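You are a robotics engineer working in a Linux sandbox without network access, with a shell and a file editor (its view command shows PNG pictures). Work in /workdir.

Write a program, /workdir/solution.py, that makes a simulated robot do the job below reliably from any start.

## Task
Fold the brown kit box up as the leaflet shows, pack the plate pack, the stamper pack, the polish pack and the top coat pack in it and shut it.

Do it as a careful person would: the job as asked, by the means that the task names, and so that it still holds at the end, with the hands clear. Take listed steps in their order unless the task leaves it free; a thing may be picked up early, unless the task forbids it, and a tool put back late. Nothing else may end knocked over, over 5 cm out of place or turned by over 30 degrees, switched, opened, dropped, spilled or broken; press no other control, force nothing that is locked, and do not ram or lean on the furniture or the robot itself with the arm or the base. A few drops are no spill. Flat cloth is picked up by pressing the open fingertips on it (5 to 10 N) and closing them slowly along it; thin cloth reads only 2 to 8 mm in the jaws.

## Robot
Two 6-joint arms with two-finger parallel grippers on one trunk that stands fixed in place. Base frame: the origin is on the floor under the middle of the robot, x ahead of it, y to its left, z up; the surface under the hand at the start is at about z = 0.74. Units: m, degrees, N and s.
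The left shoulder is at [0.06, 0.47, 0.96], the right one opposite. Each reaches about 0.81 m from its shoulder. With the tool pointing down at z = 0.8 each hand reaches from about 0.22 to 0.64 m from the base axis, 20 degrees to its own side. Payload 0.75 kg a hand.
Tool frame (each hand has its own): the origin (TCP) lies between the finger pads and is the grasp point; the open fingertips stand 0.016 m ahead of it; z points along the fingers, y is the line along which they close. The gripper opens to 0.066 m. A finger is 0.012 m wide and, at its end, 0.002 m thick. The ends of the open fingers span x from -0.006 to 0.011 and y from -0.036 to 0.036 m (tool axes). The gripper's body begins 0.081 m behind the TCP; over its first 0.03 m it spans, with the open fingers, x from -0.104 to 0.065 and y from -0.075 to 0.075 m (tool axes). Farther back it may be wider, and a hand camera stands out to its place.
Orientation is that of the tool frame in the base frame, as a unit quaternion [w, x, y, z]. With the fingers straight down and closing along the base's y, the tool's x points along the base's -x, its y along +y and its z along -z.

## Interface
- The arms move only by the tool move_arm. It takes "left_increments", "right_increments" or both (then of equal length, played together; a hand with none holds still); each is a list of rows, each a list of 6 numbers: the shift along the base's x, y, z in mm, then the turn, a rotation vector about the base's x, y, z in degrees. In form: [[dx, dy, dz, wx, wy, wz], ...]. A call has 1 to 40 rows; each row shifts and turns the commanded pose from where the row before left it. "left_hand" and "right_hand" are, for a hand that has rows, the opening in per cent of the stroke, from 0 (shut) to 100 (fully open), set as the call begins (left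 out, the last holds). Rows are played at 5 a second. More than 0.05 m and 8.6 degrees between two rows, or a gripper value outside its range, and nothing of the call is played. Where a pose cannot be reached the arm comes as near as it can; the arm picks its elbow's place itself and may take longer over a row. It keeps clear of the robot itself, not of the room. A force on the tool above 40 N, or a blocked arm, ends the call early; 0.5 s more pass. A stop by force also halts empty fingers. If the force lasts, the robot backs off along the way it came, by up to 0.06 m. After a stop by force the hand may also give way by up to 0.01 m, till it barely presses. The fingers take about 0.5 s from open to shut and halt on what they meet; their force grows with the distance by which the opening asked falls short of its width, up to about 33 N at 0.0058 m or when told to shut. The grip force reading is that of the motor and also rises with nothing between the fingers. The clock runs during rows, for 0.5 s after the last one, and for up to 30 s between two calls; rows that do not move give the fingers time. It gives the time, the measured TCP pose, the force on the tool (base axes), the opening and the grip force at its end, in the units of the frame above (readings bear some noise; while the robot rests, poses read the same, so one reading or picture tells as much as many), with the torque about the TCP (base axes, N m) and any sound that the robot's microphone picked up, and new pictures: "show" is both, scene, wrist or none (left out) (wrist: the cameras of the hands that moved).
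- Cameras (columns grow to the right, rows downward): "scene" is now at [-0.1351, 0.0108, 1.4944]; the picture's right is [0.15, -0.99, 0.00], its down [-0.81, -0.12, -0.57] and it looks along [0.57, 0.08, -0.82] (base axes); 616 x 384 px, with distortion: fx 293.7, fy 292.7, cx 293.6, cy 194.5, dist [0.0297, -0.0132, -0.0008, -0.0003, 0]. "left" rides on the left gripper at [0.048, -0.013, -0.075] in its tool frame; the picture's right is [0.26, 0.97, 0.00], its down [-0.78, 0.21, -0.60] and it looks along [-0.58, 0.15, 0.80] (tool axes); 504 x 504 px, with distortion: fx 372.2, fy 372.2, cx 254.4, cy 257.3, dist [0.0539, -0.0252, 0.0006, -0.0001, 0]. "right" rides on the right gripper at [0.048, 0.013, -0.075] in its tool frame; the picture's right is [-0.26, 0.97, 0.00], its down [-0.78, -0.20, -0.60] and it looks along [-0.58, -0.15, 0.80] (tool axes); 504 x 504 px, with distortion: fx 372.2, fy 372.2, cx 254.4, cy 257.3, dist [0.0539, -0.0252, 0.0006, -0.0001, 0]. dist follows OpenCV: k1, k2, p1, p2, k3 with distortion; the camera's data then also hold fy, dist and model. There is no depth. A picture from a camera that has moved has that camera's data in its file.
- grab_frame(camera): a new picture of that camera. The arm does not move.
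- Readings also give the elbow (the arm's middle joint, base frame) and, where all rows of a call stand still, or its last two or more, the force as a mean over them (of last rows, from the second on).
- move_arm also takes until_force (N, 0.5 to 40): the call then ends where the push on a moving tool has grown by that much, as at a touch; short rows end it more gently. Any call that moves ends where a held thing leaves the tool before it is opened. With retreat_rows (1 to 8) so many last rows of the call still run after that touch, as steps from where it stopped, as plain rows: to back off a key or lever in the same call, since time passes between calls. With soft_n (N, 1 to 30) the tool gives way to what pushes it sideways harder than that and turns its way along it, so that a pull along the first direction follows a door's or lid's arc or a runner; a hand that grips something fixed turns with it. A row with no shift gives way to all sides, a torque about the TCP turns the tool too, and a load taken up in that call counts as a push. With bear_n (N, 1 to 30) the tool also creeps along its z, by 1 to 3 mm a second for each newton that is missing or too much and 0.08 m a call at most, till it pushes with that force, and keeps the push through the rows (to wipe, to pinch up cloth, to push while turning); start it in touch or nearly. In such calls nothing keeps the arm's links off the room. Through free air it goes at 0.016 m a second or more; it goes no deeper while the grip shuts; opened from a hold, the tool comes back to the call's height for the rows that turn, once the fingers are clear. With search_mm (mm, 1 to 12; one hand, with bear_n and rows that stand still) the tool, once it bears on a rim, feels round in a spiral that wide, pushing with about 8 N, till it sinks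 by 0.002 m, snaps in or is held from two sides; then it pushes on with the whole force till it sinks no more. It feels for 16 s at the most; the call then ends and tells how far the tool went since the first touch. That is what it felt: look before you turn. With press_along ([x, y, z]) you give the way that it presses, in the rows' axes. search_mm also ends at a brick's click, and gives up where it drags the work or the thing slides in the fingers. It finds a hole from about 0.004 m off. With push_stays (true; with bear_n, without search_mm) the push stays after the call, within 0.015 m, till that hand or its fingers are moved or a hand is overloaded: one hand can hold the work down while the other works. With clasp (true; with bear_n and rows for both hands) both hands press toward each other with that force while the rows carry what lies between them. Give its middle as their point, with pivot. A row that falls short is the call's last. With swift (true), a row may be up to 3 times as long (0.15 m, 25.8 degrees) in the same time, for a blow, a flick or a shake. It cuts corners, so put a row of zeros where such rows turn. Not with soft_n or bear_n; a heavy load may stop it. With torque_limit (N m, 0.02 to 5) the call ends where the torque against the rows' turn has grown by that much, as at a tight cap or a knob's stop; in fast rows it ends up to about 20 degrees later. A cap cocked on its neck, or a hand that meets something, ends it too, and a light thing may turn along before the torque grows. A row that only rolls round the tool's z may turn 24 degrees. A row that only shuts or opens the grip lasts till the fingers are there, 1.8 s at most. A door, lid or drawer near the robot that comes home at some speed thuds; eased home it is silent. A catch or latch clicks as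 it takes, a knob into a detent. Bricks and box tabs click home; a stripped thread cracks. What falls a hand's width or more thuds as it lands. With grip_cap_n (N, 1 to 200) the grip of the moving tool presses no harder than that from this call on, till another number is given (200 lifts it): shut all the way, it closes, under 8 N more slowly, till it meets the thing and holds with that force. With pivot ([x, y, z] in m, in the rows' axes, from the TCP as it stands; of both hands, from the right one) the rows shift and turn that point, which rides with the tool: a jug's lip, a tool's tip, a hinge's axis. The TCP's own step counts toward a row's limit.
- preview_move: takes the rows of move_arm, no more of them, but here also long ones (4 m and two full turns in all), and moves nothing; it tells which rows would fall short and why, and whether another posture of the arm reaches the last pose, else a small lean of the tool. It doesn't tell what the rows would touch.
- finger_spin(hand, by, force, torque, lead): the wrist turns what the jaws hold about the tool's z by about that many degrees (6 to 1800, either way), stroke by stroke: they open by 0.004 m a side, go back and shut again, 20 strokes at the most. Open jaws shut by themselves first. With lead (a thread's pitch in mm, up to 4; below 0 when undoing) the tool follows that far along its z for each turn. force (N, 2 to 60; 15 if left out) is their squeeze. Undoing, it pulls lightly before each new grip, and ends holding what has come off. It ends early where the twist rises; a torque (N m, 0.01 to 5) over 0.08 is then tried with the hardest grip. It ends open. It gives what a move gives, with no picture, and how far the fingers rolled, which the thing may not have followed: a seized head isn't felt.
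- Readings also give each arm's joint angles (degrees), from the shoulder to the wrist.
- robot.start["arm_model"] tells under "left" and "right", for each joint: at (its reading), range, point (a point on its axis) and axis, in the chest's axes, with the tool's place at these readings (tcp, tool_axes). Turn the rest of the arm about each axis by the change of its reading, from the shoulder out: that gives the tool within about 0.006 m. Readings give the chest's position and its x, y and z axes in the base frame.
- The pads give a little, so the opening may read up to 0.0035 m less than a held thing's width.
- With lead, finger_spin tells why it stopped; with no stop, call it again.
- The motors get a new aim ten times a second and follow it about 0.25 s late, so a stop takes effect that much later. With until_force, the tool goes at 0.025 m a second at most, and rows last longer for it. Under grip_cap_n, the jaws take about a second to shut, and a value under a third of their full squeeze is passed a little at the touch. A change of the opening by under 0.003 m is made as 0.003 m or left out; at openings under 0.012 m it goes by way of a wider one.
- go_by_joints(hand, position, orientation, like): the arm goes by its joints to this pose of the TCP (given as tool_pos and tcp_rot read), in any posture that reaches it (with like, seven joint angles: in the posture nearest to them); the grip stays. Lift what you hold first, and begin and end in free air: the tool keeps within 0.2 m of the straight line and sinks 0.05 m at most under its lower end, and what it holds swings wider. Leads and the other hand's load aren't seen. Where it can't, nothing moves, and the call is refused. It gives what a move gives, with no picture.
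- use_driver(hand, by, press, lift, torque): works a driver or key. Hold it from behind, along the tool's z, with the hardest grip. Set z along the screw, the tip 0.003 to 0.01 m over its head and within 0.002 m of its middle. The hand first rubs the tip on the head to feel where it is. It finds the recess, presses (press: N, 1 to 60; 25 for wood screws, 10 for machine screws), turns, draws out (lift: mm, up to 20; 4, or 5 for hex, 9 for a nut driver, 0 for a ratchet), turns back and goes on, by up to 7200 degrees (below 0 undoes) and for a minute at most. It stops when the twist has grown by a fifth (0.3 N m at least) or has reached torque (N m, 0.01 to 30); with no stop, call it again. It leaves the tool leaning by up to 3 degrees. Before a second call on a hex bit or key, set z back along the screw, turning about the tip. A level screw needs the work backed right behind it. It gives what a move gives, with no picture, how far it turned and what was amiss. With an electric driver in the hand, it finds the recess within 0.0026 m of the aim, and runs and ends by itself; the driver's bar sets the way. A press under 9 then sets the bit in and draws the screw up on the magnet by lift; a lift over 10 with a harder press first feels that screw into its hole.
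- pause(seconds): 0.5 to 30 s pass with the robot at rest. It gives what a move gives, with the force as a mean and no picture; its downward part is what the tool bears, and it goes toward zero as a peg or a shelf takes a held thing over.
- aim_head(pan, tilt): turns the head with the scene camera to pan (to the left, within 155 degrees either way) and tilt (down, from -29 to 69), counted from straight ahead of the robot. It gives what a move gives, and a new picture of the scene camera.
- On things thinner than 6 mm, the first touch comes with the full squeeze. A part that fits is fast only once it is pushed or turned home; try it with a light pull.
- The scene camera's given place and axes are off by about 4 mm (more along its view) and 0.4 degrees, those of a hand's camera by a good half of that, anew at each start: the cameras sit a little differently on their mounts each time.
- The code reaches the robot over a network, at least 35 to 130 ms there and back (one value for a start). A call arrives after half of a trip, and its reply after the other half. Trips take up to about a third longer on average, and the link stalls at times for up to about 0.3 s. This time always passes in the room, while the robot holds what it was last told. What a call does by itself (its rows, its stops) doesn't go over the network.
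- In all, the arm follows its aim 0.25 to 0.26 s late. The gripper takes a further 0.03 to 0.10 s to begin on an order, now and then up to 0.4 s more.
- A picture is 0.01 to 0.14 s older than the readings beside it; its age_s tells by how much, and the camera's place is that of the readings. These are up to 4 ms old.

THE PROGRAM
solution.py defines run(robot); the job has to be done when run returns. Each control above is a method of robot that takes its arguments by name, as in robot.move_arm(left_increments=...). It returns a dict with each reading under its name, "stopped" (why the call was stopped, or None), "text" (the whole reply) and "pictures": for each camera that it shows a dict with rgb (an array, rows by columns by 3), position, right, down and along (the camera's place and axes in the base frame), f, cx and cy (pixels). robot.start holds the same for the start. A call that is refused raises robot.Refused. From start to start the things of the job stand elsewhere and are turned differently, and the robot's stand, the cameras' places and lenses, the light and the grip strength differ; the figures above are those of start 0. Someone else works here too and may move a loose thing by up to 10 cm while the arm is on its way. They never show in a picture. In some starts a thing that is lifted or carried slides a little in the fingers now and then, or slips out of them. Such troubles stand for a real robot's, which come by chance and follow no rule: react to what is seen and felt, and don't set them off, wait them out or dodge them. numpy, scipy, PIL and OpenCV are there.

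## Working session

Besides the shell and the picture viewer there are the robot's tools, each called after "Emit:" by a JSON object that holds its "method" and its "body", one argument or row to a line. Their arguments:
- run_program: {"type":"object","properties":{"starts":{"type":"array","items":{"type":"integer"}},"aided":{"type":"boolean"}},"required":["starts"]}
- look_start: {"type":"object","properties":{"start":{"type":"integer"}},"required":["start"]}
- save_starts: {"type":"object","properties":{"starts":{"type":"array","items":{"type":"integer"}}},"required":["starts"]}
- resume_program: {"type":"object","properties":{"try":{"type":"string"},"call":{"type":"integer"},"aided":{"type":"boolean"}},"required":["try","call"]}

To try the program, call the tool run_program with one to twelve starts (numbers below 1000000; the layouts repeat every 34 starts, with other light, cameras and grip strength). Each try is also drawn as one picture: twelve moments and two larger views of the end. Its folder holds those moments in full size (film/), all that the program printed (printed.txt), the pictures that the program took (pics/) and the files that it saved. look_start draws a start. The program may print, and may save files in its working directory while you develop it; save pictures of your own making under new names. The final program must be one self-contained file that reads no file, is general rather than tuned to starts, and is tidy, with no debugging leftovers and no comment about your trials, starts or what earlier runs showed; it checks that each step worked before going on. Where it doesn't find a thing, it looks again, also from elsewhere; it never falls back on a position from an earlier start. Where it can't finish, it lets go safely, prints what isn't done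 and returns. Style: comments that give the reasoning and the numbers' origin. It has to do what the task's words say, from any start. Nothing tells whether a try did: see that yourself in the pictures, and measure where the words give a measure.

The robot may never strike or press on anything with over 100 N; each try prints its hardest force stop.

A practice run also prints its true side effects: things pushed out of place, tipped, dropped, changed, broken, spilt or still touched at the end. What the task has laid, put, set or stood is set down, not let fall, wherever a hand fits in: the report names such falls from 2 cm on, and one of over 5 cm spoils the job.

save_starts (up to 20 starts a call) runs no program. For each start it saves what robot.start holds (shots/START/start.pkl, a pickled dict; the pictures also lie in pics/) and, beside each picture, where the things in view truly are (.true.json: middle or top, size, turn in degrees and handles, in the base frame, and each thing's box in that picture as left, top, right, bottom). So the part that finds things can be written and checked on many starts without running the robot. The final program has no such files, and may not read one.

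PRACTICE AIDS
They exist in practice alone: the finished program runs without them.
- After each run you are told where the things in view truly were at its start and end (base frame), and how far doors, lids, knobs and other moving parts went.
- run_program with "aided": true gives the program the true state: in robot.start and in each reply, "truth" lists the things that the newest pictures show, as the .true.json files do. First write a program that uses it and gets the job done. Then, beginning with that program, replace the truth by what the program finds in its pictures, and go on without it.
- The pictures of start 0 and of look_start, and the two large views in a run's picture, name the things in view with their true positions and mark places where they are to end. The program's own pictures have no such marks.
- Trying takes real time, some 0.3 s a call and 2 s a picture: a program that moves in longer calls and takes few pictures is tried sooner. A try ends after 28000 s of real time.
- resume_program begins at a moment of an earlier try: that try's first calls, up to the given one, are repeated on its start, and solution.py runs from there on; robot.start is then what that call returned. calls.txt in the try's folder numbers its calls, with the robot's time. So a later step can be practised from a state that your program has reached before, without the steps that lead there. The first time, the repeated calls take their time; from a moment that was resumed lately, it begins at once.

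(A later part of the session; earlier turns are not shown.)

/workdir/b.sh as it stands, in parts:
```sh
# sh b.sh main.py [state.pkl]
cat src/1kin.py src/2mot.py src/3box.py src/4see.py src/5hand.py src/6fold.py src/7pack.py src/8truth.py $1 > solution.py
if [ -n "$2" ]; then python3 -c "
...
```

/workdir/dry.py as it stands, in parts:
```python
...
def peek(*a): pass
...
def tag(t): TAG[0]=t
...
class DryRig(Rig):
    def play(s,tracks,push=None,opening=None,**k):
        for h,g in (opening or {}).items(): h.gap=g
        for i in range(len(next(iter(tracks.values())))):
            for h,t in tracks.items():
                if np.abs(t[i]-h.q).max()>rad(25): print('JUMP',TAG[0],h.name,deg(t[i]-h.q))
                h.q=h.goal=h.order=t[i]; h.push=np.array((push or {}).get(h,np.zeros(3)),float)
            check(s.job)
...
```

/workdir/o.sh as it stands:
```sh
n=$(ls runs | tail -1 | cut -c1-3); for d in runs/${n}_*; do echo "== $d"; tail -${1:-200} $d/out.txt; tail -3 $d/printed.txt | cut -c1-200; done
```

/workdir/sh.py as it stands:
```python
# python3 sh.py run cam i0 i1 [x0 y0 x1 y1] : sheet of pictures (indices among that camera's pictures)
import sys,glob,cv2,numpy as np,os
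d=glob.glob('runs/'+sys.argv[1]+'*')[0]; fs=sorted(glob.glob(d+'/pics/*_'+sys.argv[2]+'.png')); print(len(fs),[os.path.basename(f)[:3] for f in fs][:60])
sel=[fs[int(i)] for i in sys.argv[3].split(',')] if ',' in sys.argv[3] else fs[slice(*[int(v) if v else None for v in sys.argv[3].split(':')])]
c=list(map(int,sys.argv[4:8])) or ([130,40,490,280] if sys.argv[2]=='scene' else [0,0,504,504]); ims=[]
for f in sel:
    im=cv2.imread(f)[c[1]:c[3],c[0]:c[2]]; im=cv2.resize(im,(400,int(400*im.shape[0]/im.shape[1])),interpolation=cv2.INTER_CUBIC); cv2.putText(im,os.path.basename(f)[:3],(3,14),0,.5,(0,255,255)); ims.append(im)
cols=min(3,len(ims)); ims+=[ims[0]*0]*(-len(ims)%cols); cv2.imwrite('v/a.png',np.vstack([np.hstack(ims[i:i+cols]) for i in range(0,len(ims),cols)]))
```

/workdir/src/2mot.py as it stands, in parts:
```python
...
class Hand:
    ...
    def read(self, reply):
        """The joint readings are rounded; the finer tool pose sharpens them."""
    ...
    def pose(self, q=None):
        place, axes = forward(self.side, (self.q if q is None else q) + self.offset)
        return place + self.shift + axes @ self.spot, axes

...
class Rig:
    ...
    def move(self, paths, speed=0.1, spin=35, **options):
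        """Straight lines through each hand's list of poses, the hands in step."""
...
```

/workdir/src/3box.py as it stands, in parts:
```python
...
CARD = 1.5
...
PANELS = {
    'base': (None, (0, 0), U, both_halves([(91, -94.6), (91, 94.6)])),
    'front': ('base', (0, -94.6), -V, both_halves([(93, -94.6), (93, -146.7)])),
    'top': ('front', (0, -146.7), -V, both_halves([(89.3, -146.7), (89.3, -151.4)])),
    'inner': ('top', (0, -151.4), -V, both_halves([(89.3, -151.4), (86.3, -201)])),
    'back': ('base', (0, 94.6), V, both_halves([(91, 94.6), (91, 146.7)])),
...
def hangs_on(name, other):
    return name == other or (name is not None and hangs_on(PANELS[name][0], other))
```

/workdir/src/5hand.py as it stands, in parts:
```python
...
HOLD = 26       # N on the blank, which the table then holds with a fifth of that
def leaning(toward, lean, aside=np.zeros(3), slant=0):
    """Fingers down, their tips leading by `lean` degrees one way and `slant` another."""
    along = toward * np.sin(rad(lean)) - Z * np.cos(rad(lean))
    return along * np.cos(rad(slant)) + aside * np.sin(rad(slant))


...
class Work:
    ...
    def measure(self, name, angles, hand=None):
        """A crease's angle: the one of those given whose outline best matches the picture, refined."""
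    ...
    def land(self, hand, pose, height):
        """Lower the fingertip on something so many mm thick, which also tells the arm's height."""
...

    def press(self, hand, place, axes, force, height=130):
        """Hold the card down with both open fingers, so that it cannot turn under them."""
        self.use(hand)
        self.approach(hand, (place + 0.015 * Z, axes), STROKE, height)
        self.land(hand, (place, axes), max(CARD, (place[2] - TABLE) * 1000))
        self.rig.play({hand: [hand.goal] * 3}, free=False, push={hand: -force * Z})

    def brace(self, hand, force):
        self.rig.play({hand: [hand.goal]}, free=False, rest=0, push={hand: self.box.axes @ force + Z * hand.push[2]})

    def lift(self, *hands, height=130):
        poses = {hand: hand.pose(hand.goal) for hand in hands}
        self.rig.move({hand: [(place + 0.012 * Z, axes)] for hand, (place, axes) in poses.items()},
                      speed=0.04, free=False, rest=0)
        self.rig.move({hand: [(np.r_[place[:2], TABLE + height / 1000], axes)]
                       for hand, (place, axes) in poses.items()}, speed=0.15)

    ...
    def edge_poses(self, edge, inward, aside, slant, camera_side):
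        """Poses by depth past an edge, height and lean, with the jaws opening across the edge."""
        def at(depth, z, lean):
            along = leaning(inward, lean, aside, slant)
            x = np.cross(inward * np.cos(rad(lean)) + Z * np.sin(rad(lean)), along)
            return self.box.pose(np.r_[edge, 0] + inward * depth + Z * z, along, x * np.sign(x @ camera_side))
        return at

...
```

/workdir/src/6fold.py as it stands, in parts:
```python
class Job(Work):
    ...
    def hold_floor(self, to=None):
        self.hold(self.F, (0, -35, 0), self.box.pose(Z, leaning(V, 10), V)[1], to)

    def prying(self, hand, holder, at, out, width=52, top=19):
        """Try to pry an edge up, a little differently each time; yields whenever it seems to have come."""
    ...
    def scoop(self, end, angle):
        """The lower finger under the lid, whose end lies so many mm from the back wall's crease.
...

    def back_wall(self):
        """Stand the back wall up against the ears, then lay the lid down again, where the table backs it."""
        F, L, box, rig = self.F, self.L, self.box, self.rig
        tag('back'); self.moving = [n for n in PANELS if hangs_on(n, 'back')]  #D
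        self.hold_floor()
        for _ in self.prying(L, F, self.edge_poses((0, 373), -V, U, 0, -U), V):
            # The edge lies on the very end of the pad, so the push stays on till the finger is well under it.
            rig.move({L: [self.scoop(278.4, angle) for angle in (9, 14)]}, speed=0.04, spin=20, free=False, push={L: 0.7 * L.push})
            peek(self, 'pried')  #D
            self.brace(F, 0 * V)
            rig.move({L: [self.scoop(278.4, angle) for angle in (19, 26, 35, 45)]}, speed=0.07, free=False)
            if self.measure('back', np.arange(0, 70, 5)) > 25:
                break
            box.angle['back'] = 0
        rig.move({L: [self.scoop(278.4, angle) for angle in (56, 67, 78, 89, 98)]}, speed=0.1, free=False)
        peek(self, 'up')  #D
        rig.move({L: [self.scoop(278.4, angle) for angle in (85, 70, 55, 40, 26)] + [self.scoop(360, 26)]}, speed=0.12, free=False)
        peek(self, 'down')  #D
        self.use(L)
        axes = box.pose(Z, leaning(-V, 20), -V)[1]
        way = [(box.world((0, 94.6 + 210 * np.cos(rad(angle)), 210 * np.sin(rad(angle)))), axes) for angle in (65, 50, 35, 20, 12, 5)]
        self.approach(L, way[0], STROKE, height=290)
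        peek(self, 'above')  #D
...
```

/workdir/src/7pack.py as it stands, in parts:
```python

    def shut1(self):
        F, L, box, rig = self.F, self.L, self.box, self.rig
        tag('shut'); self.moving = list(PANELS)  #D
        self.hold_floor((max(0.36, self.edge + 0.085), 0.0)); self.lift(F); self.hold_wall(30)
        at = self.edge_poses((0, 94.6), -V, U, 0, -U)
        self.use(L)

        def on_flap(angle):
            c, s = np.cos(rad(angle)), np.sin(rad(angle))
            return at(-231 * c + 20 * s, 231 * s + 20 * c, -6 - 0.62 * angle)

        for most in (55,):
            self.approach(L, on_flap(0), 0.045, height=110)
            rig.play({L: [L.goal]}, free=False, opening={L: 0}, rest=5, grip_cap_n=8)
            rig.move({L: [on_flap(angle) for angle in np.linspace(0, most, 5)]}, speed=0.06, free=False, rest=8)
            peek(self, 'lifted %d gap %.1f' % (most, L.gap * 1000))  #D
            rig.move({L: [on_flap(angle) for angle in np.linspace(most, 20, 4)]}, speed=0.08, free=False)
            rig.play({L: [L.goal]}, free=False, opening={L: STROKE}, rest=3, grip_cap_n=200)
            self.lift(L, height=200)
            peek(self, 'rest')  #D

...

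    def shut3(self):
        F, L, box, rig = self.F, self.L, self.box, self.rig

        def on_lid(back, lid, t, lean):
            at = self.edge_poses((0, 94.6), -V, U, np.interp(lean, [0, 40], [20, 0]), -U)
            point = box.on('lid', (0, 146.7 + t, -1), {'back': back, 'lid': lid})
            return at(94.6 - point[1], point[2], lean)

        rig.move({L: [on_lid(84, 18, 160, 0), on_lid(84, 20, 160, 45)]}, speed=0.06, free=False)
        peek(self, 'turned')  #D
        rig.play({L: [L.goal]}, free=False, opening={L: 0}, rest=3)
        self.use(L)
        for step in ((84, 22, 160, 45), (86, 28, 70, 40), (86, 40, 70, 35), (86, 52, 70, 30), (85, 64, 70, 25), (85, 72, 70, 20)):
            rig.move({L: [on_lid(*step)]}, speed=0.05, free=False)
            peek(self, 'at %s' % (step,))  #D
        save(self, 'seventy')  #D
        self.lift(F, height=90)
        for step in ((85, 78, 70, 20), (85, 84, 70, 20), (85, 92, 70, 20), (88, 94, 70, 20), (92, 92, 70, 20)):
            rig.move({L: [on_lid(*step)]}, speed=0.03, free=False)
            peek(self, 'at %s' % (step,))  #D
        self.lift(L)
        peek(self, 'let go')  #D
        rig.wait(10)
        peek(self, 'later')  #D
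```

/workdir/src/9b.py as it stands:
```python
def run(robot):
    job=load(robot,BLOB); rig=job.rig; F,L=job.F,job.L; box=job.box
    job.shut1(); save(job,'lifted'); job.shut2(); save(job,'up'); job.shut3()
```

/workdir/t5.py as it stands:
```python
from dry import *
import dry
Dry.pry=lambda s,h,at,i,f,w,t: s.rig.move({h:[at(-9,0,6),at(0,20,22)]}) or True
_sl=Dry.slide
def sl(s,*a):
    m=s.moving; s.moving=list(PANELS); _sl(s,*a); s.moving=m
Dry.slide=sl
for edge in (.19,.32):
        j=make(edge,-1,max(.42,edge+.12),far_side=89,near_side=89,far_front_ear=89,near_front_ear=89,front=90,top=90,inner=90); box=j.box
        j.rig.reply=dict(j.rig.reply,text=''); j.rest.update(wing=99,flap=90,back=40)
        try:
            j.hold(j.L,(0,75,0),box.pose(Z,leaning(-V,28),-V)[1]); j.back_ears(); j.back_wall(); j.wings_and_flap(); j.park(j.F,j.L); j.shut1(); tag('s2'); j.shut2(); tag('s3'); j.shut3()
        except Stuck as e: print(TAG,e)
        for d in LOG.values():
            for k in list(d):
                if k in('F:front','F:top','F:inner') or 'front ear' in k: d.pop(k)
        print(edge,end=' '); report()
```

Emit:
{"method": "resume_program", "body": {
  "try": "059_start16",
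  "call": 665,
  "aided": true
}}

```text
start 16: the program ran to its end; ended at 1033 s after 72 calls; force stops 0; side effects: none; picture: runs/060_start16/film.png
truly, at the start (base frame, m): brown kit box middle [0.387, 0.099, 0.741], turned 175.0 degrees; plate pack middle [0.609, -0.363, 0.749], turned -63.0 degrees; brown kit box inside top [0.387, 0.098, 0.742], turned 175.0 degrees; stamper pack middle [0.349, -0.435, 0.753], turned 3.0 degrees; polish pack middle [0.396, 0.381, 0.753], turned 74.0 degrees; top coat pack middle [0.642, 0.427, 0.753], turned -33.0 degrees; brown kit box lid middle [0.366, -0.138, 0.741], turned to 0.0 degrees (shut 90.0, open 0.0); brown kit box left lid wing middle [0.474, -0.151, 0.741], turned to 0.0 degrees (shut 90.0, open 0.0); brown kit box lid flap middle [0.356, -0.25, 0.741], turned to 0.0 degrees (shut 90.0, open 0.0); brown kit box right lid wing middle [0.258, -0.132, 0.741], turned to 0.0 degrees (shut 90.0, open 0.0); brown kit box back wall middle [0.376, -0.021, 0.741], turned to -0.0 degrees (shut 90.0, open 0.0); brown kit box front wall middle [0.398, 0.219, 0.741], turned to -0.0 degrees (shut 90.0, open 0.0); brown kit box wall top middle [0.4, 0.248, 0.741], turned to -0.0 degrees (shut 90.0, open 0.0); brown kit box left back ear middle [0.493, -0.031, 0.741], turned to 0.0 degrees (shut 90.0, open 0.0); brown kit box right front ear middle [0.282, 0.23, 0.741], turned to -0.0 degrees (shut 90.0, open 0.0); brown kit box inner wall middle [0.403, 0.275, 0.741], turned to -0.0 degrees (shut 90.0, open 0.0)
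truly, at the end (base frame, m): brown kit box middle [0.348, 0.009, 0.741], turned -180.0 degrees; plate pack middle [0.609, -0.363, 0.749], turned -63.0 degrees; brown kit box inside top [0.348, 0.007, 0.742], turned -180.0 degrees; stamper pack middle [0.349, -0.435, 0.753], turned 3.0 degrees; polish pack middle [0.396, 0.381, 0.753], turned 74.0 degrees; top coat pack middle [0.642, 0.427, 0.753], turned -33.0 degrees; brown kit box wall top middle [0.348, 0.101, 0.793], turned to 87.2 degrees (shut 90.0, open 0.0); brown kit box inner wall middle [0.348, 0.098, 0.768], turned to 92.0 degrees (shut 90.0, open 0.0); brown kit box front wall middle [0.348, 0.103, 0.767], turned to 89.5 degrees (shut 90.0, open 0.0); brown kit box left front ear middle [0.41, 0.101, 0.767], turned to 89.6 degrees (shut 90.0, open 0.0); brown kit box left back ear middle [0.412, -0.082, 0.767], turned to 93.2 degrees (shut 90.0, open 0.0); brown kit box right back ear middle [0.285, -0.082, 0.767], turned to 94.0 degrees (shut 90.0, open 0.0); brown kit box left side middle [0.44, 0.009, 0.767], turned to 89.1 degrees (shut 90.0, open 0.0); brown kit box right side middle [0.257, 0.008, 0.767], turned to 89.1 degrees (shut 90.0, open 0.0); brown kit box back wall middle [0.349, -0.112, 0.742], turned to 1.3 degrees (shut 90.0, open 0.0); brown kit box lid middle [0.35, -0.229, 0.742], turned to -1.7 degrees (shut 90.0, open 0.0)
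truly, parts that move: brown kit box lid turns from 90 (shut) to 0 (open) degrees: 0 at the start, -2.9 to 13.2 on the way, -1.7 at the end; brown kit box left lid wing turns from 90 (shut) to 0 (open) degrees: 0 at the start, 0 to 156.5 on the way, 92.8 at the end; brown kit box lid flap turns from 90 (shut) to 0 (open) degrees: 0 at the start, 0 to 164.5 on the way, 98.4 at the end; brown kit box right lid wing turns from 90 (shut) to 0 (open) degrees: 0 at the start, 0 to 151.6 on the way, 89.9 at the end; brown kit box back wall turns from 90 (shut) to 0 (open) degrees: -0 at the start, -5 to 90.3 on the way, 1.3 at the end; brown kit box front wall turns from 90 (shut) to 0 (open) degrees: -0 at the start, -0 to 90.6 on the way, 89.5 at the end; brown kit box wall top turns from 90 (shut) to 0 (open) degrees: -0 at the start, -0 to 87.2 on the way, 87.2 at the end; brown kit box left back ear turns from 90 (shut) to 0 (open) degrees: 0 at the start, 0 to 93.2 on the way, 93.2 at the end
```

```bash
cd /workdir; sh o.sh | cut -c1-200; python3 sh.py 060 scene 2: 200 60 440 240
```

```text
== runs/060_start16
672 946s found 0.77 front=93/90 top=94/87 inner=96/92 back=0/2 lid=0/-2 flap=98 fs=92/89 ffe=85/90? fbe=89/93? fw=94/93? ns=87/89 nfe=91/90? nbe=87/94 nw=80/90 | 364 5 0 / 350 5 0
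687 970s lifted 55 gap 0.9 lid=0/11 flap=98/75 | 364 5 0 / 349 8 1
692 978s rest lid=0/-2 flap=98/88 | 364 5 0 / 348 8 0
693 979s SAVE lifted 
697 986s under flap=98
699 990s up 26 
701 991s up 45 
703 995s up 98 
704 996s SAVE up 
706 1000s turned 
709 1003s at (84, 22, 160, 45) 
711 1006s at (86, 28, 70, 40) 
713 1007s at (86, 40, 70, 35) 
715 1008s at (86, 52, 70, 30) 
717 1010s at (85, 64, 70, 25) 
719 1011s at (85, 72, 70, 20) 
720 1012s SAVE seventy 
724 1015s at (85, 78, 70, 20)  | 364 5 0 / 348 9 0
726 1016s at (85, 84, 70, 20) 
728 1018s at (85, 92, 70, 20) 
730 1019s at (88, 94, 70, 20) 
732 1020s at (92, 92, 70, 20) 
735 1023s let go 
737 1033s later 
21 ['736', '751', '756', '761', '763', '765', '767', '770', '773', '775', '777', '779', '781', '783', '788', '790', '792', '794', '796', '799', '801']
```

View /workdir/v/a.png

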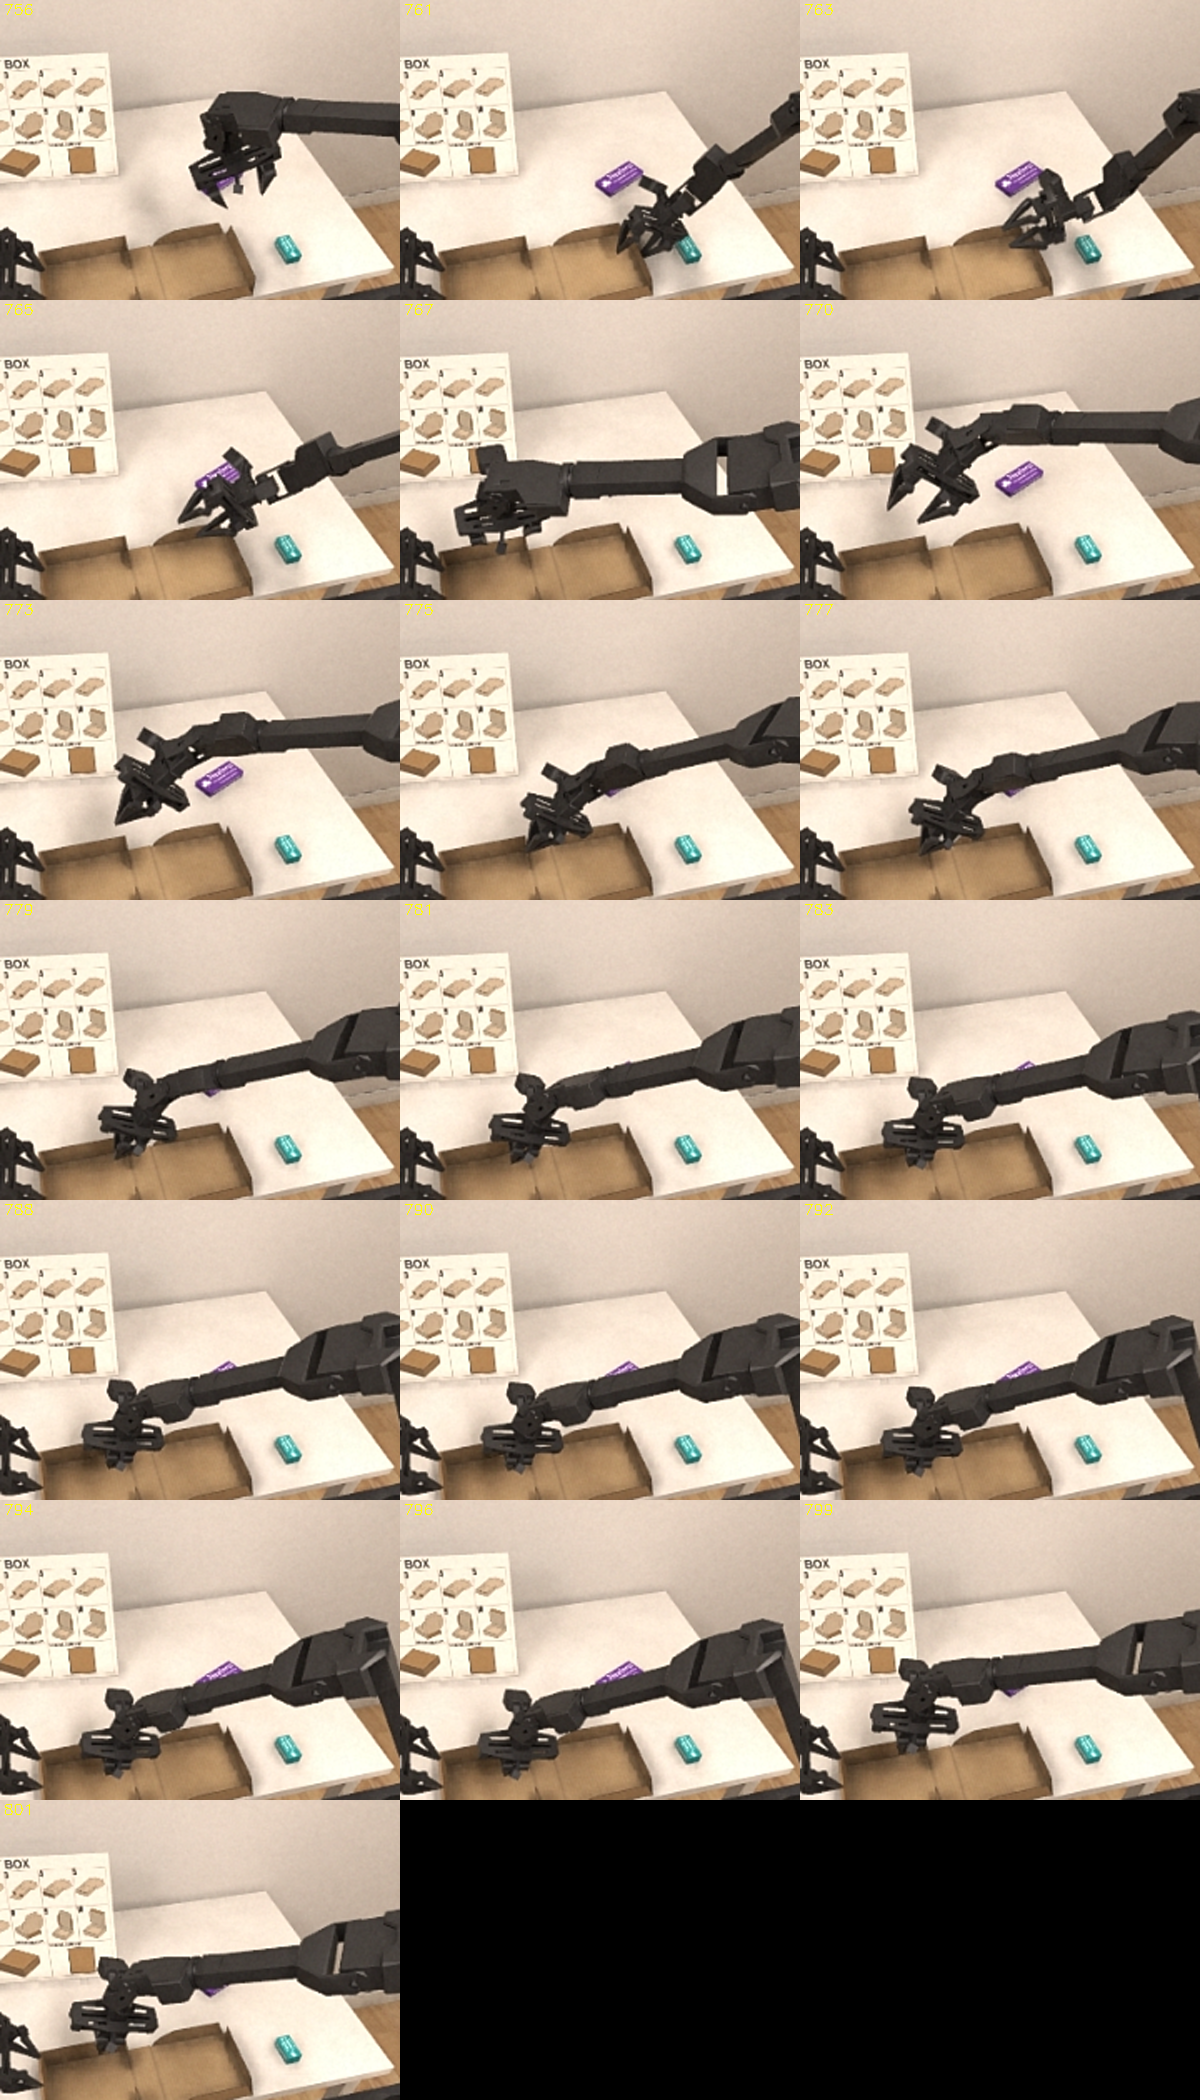

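```bash
cd /workdir; python3 - <<'E'
p='src/7pack.py'; s=open(p).read()
a=s.index("    def shut1(self):"); b=s.index("    def shut3(self):")
s=s[:a]+'''    def back_up(self):
        """Plant both fingertips on the table at the foot of the front wall, as a stop for the box."""
        F, box, rig = self.F, self.box, self.rig
        place, axes = box.pose((0, -106, 0), leaning(V, 24), V)
        self.press(F, place, axes, 3, 0)
        rig.move({F: [(F.pose(F.goal)[0] + box.axes @ V * 0.007, axes)]}, speed=0.02, free=False, push={F: F.push})
        rig.play({F: [F.goal]}, free=False, push={F: -HOLD * Z})

    def shut1(self):
        F, L, box, rig = self.F, self.L, self.box, self.rig
        tag('shut'); self.moving = list(PANELS)  #D
        self.hold_floor((max(0.36, self.edge + 0.085), 0.0)); self.lift(F)
        self.back_up()
        self.raise_lid(329.5)

    def shut2(self):
        F, L, box, rig = self.F, self.L, self.box, self.rig
        for part in ((56, 67, 78, 89, 98),):
            rig.move({L: [self.scoop(234, angle) for angle in part]}, speed=0.07, free=False)
            peek(self, 'up %d' % part[-1])  #D

'''+s[b:]
s=s.replace("        self.lift(F, height=90)\n","")
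open(p,'w').write(s)
p='src/6fold.py'; s=open(p).read()
a=s.index("    def back_wall(self):"); b=s.index("        rig.move({L: [self.scoop(278.4, angle) for angle in (56")
s=s[:a]+'''    def raise_lid(self, edge):
        """Lift the lid and the back wall to half their height, by the end that lies at v = `edge`."""
        F, L, rig, end = self.F, self.L, self.rig, edge - 94.6
        for _ in self.prying(L, F, self.edge_poses((0, edge), -V, U, 0, -U), V):
            # The edge lies on the very end of the pad, so the push stays on till the finger is well under it.
            rig.move({L: [self.scoop(end, angle) for angle in (9, 14)]}, speed=0.04, spin=20, free=False, push={L: 0.7 * L.push})
            peek(self, 'pried')  #D
            self.brace(F, 0 * V)
            rig.move({L: [self.scoop(end, angle) for angle in (19, 26, 35, 45)]}, speed=0.07, free=False)
            if self.measure('back', np.arange(0, 70, 5)) > 25:
                return
            self.box.angle['back'] = 0

    def back_wall(self):
        """Stand the back wall up against the ears, then lay the lid down again, where the table backs it."""
        F, L, box, rig = self.F, self.L, self.box, self.rig
        tag('back'); self.moving = [n for n in PANELS if hangs_on(n, 'back')]  #D
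        self.hold_floor()
        self.raise_lid(373)
'''+s[b:]
open(p,'w').write(s)
p='src/5hand.py'; s=open(p).read()
s=s.replace("def press(self, hand, place, axes, force, height=130):","def press(self, hand, place, axes, force, thick=CARD):").replace("STROKE, height)\n        self.land(hand, (place, axes), max(CARD,","STROKE)\n        self.land(hand, (place, axes), max(thick,")
open(p,'w').write(s)
E
python3 t5.py; sed -i 's/^cols=min(3/if len(ims)>9: ims=[cv2.resize(i,None,fx=.6,fy=.6,interpolation=cv2.INTER_AREA) for i in ims]\ncols=min(5 if len(ims)>9 else 3/' sh.py
sh b.sh src/9b.py runs/059_start16/wings.pkl
```

```text
0.19 near back ear: hands=22 | back: hands=21 | near wing: hands=32 | swap: hands=39 | flap: hands=31
0.32 near back ear: hands=22 | back: hands=21 | near wing: hands=32 | swap: hands=39 | flap: hands=31
resume at call 665
```

Emit:
{"method": "resume_program", "body": {
  "try": "059_start16",
  "call": 665,
  "aided": true
}}

```text
start 16: the program crashed; ended at 1007 s after 55 calls; force stops 1, the hardest at 41 N; side effects: kit box lid is still touched; kit box flap is still touched; kit box front is still touched; picture: runs/061_start16/film.png
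truly, at the start (base frame, m): brown kit box middle [0.387, 0.099, 0.741], turned 175.0 degrees; plate pack middle [0.609, -0.363, 0.749], turned -63.0 degrees; brown kit box inside top [0.387, 0.098, 0.742], turned 175.0 degrees; stamper pack middle [0.349, -0.435, 0.753], turned 3.0 degrees; polish pack middle [0.396, 0.381, 0.753], turned 74.0 degrees; top coat pack middle [0.642, 0.427, 0.753], turned -33.0 degrees; brown kit box lid middle [0.366, -0.138, 0.741], turned to 0.0 degrees (shut 90.0, open 0.0); brown kit box left lid wing middle [0.474, -0.151, 0.741], turned to 0.0 degrees (shut 90.0, open 0.0); brown kit box lid flap middle [0.356, -0.25, 0.741], turned to 0.0 degrees (shut 90.0, open 0.0); brown kit box right lid wing middle [0.258, -0.132, 0.741], turned to 0.0 degrees (shut 90.0, open 0.0); brown kit box back wall middle [0.376, -0.021, 0.741], turned to -0.0 degrees (shut 90.0, open 0.0); brown kit box front wall middle [0.398, 0.219, 0.741], turned to -0.0 degrees (shut 90.0, open 0.0); brown kit box wall top middle [0.4, 0.248, 0.741], turned to -0.0 degrees (shut 90.0, open 0.0); brown kit box left back ear middle [0.493, -0.031, 0.741], turned to 0.0 degrees (shut 90.0, open 0.0); brown kit box right front ear middle [0.282, 0.23, 0.741], turned to -0.0 degrees (shut 90.0, open 0.0); brown kit box inner wall middle [0.403, 0.275, 0.741], turned to -0.0 degrees (shut 90.0, open 0.0)
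truly, at the end (base frame, m): brown kit box middle [0.374, 0.014, 0.749], turned 180.0 degrees; plate pack middle [0.609, -0.363, 0.749], turned -63.0 degrees; brown kit box inside top [0.374, 0.013, 0.75], turned 180.0 degrees; stamper pack middle [0.349, -0.435, 0.753], turned 3.0 degrees; polish pack middle [0.396, 0.381, 0.753], turned 74.0 degrees; top coat pack middle [0.642, 0.427, 0.753], turned -33.0 degrees; brown kit box lid flap middle [0.375, -0.1, 0.902], turned to 172.0 degrees (shut 90.0, open 0.0); brown kit box front wall middle [0.375, 0.111, 0.782], turned to 81.0 degrees (shut 90.0, open 0.0); brown kit box lid middle [0.374, -0.072, 0.839], turned to -99.0 degrees (shut 90.0, open 0.0); brown kit box wall top middle [0.375, 0.112, 0.81], turned to 34.5 degrees (shut 90.0, open 0.0); brown kit box inner wall middle [0.375, 0.086, 0.82], turned to 43.7 degrees (shut 90.0, open 0.0); brown kit box right front ear middle [0.278, 0.094, 0.794], turned to 110.5 degrees (shut 90.0, open 0.0); brown kit box left lid wing middle [0.461, -0.055, 0.851], turned to 92.7 degrees (shut 90.0, open 0.0); brown kit box right lid wing middle [0.287, -0.054, 0.853], turned to 89.9 degrees (shut 90.0, open 0.0); brown kit box left front ear middle [0.472, 0.093, 0.791], turned to 110.5 degrees (shut 90.0, open 0.0); brown kit box back wall middle [0.373, -0.055, 0.75], turned to 166.5 degrees (shut 90.0, open 0.0)
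truly, parts that move: brown kit box lid turns from 90 (shut) to 0 (open) degrees: 0 at the start, -99 to 8.9 on the way, -99 at the end; brown kit box left lid wing turns from 90 (shut) to 0 (open) degrees: 0 at the start, 0 to 92.9 on the way, 92.7 at the end; brown kit box lid flap turns from 90 (shut) to 0 (open) degrees: 0 at the start, 0 to 172 on the way, 172 at the end; brown kit box right lid wing turns from 90 (shut) to 0 (open) degrees: 0 at the start, 0 to 89.9 on the way, 89.9 at the end; brown kit box back wall turns from 90 (shut) to 0 (open) degrees: -0 at the start, -0 to 166.5 on the way, 166.5 at the end; brown kit box front wall turns from 90 (shut) to 0 (open) degrees: -0 at the start, -0 to 81.1 on the way, 81 at the end; brown kit box wall top turns from 90 (shut) to 0 (open) degrees: -0 at the start, -0 to 87.2 on the way, 34.5 at the end; brown kit box left back ear turns from 90 (shut) to 0 (open) degrees: 0 at the start, 0 to 172 on the way, 172 at the end
Traceback (most recent call last):
  File "solution.py", line 1278, in run
    job.shut1(); save(job,'lifted'); job.shut2(); save(job,'up'); job.shut3()
                                                                  ~~~~~~~~~^^
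  File "solution.py", line 1214, in shut3
    rig.move({L: [on_lid(*step)]}, speed=0.05, free=False)
    ~~~~~~~~^^^^^^^^^^^^^^^^^^^^^^^^^^^^^^^^^^^^^^^^^^^^^^
  File "solution.py", line 274, in move
    self.play(tracks, **options)
    ~~~~~~~~~^^^^^^^^^^^^^^^^^^^
  File "solution.py", line 255, in play
    self.send(orders[1:] + orders[-1:] * rest, options)
    ~~~~~~~~~^^^^^^^^^^^^^^^^^^^^^^^^^^^^^^^^^^^^^^^^^^
  File "solution.py", line 229, in send
    raise Stuck('the arm fell short: %s' % (reply['stopped'] or 'out of reach'))
<run_path>.Stuck: the arm fell short: stopped in row 2 (right hand): the force on the tool passed its limit at 41 N (the readings are from after the stop); the commanded pose is now the measured one
```

```bash
cd /workdir; sh o.sh | cut -c1-200
```

```text
== runs/061_start16
672 946s found 0.75 front=93/90? top=94/87 inner=96/92 back=0/2 lid=0/-2 flap=99 fs=92/89 ffe=85/90? fbe=89/93? fw=94/93 ns=87/89 nfe=91/90? nbe=87/94 nw=80/90 | 364 5 -0 / 350 6 0
   pry -3.9,0.2 0.1,0.1 0.4,0.1 0.4,0.4 0.3,1.0 0.5,1.2 0.7,2.6
   pry -3.2,0.2 0.1,0.8 0.3,0.9
   pry 0.8,16.7
704 984s pried back=0/32 lid=0/-20 flap=97/98 | 364 6 -1 / 361 2 -2
    707 fit scene 402 0.57 strain 6.8
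707 988s measured back back=39/40 lid=0/-14 fw=92 | 377 7 -2 / 360 2 -3 t7
708 990s SAVE lifted 
710 993s up 98 back=39/90? lid=0/9 flap=96/111 | 377 7 -2 / 362 2 -2 t4
711 994s SAVE up 
713 997s turned top=95/84 inner=97/95 lid=0/-29 flap=96/97 fbe=88/172 | 377 7 -2 / 371 5 2 t13
    714 stopped in row 4 (right hand): the held thing left the tool; the commanded pose is now the measured one
clock: 999.8
left_tool_pos: [0.3481, 0.1182, 0.7503]
left_tcp_rot: [-0.139, -0.634, 0.754, -0.101]
left_contact_force: [0.9, -0.2, 0.1]
left_mean force: [-3.8, 3.15, 35.88]
left_wrist_torque: [-0.22, 0.14, 0.33]
left_finger_gap: 0.066
left_finger_force: 0.6
left_joint angles: [43.2, 36.0, 0.0, 103.9, 31.6, 34.3, 97.9]
left_elbow: [0.224, 0.316, 1.1679]
right_tool_pos: [0.3765, -0.0665, 0.986]
right_tcp_rot: [0.021, 0.004, 0.923, 0.383]
right_contact_force: [1.7, -4.4, 2.6]
right_mean force: [-0.82, -18.31, 5.42]
right_wrist_torque: [-0.84, 0.07, 0.08]
right_finger_gap: 0.0281
right_finger_force: 19.5
right_joint angles: [40.4, 13.1, 0.0, 98.7, 47.3, 44.2, 12.9]
right_elbow: [0.1559, -0.3879, 1.2391]
right joints allow a turn about the tool's z of: [160.0, -180.0]
chest position: [0.0001, -0.0002, 0.9601]
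chest axes: [[1.0, 0.0, 0.0001], [0.0, 1.0, 0.0001], [-0.0001, -0.0001, 1.0]]
head pan, tilt: [-13.2, 49.6]
stopped in row 4 (right hand): the held thing left the tool; the commanded pose is now the measured one
clock: 1000.6
left_tool_pos: [0.349, 0.1196, 0.7504]
left_tcp_rot: [-0.138, -0.634, 0.754, -0.1]
left_contact_force: [0.8, 1.3, 1.1]
left_wrist_torque: [-0.27, -0.03, 0.3]
left_finger_gap: 0.0658
left_finger_force: 0.2
left_joint angles: [43.1, 36.0, 0.0, 103.9, 31.4, 34.4, 97.9]
left_elbow: [0.224, 0.317, 1.1681]
right_tool_pos: [0.3791, -0.0693, 0.9849]
right_tcp_rot: [0.023, 0.011, 0.923, 0.385]
right_contact_force: [7.3, -6.2, 8.3]
right_wrist_torque: [-1.82, 0.67, 0.73]
right_finger_gap: 0.0238
right_finger_force: 30.0
right_joint angles: [39.9, 13.1, 0.0, 99.2, 47.8, 43.7, 12.7]
right_elbow: [0.156, -0.3891, 1.2391]
chest position: [-0.0, -0.0003, 0.9601]
chest axes: [[1.0, 0.0, 0.0002], [0.0, 1.0, 0.0002], [-0.0002, -0.0002, 1.0]]
head pan, tilt: [-13.2, 49.6]
717 1003s at (84, 22, 160, 45) top=95/25? inner=97/36 back=39/139 lid=0/-83 flap=96/166 fs=91/59 fbe=88/164 ns=86/59 nfe=91/126 | 377 7 -2 / 370 13 -1 t13
719 1006s at (86, 28, 70, 40) front=93/81 top=95/33 inner=97/42 back=39/166 lid=0/-98 flap=96/172 fs=91/39? fbe=88/172? ns=86/38 nfe=91/112 | 377 7 -2 / 373 14 -1 t4
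    720 stops so far: 1, the hardest at 41 N
    720 stopped in row 2 (right hand): the force on the tool passed its limit at 41 N (the readings are from after the stop); the commanded pose is now the measured one
  File "solution.py", line 229, in send
    raise Stuck('the arm fell short: %s' % (reply['stopped'] or 'out of reach'))
<run_path>.Stuck: the arm fell short: stopped in row 2 (right hand): the force on the tool passed its limit at 41 N (the readings are from after the stop); the commanded pose is now the measured one
```

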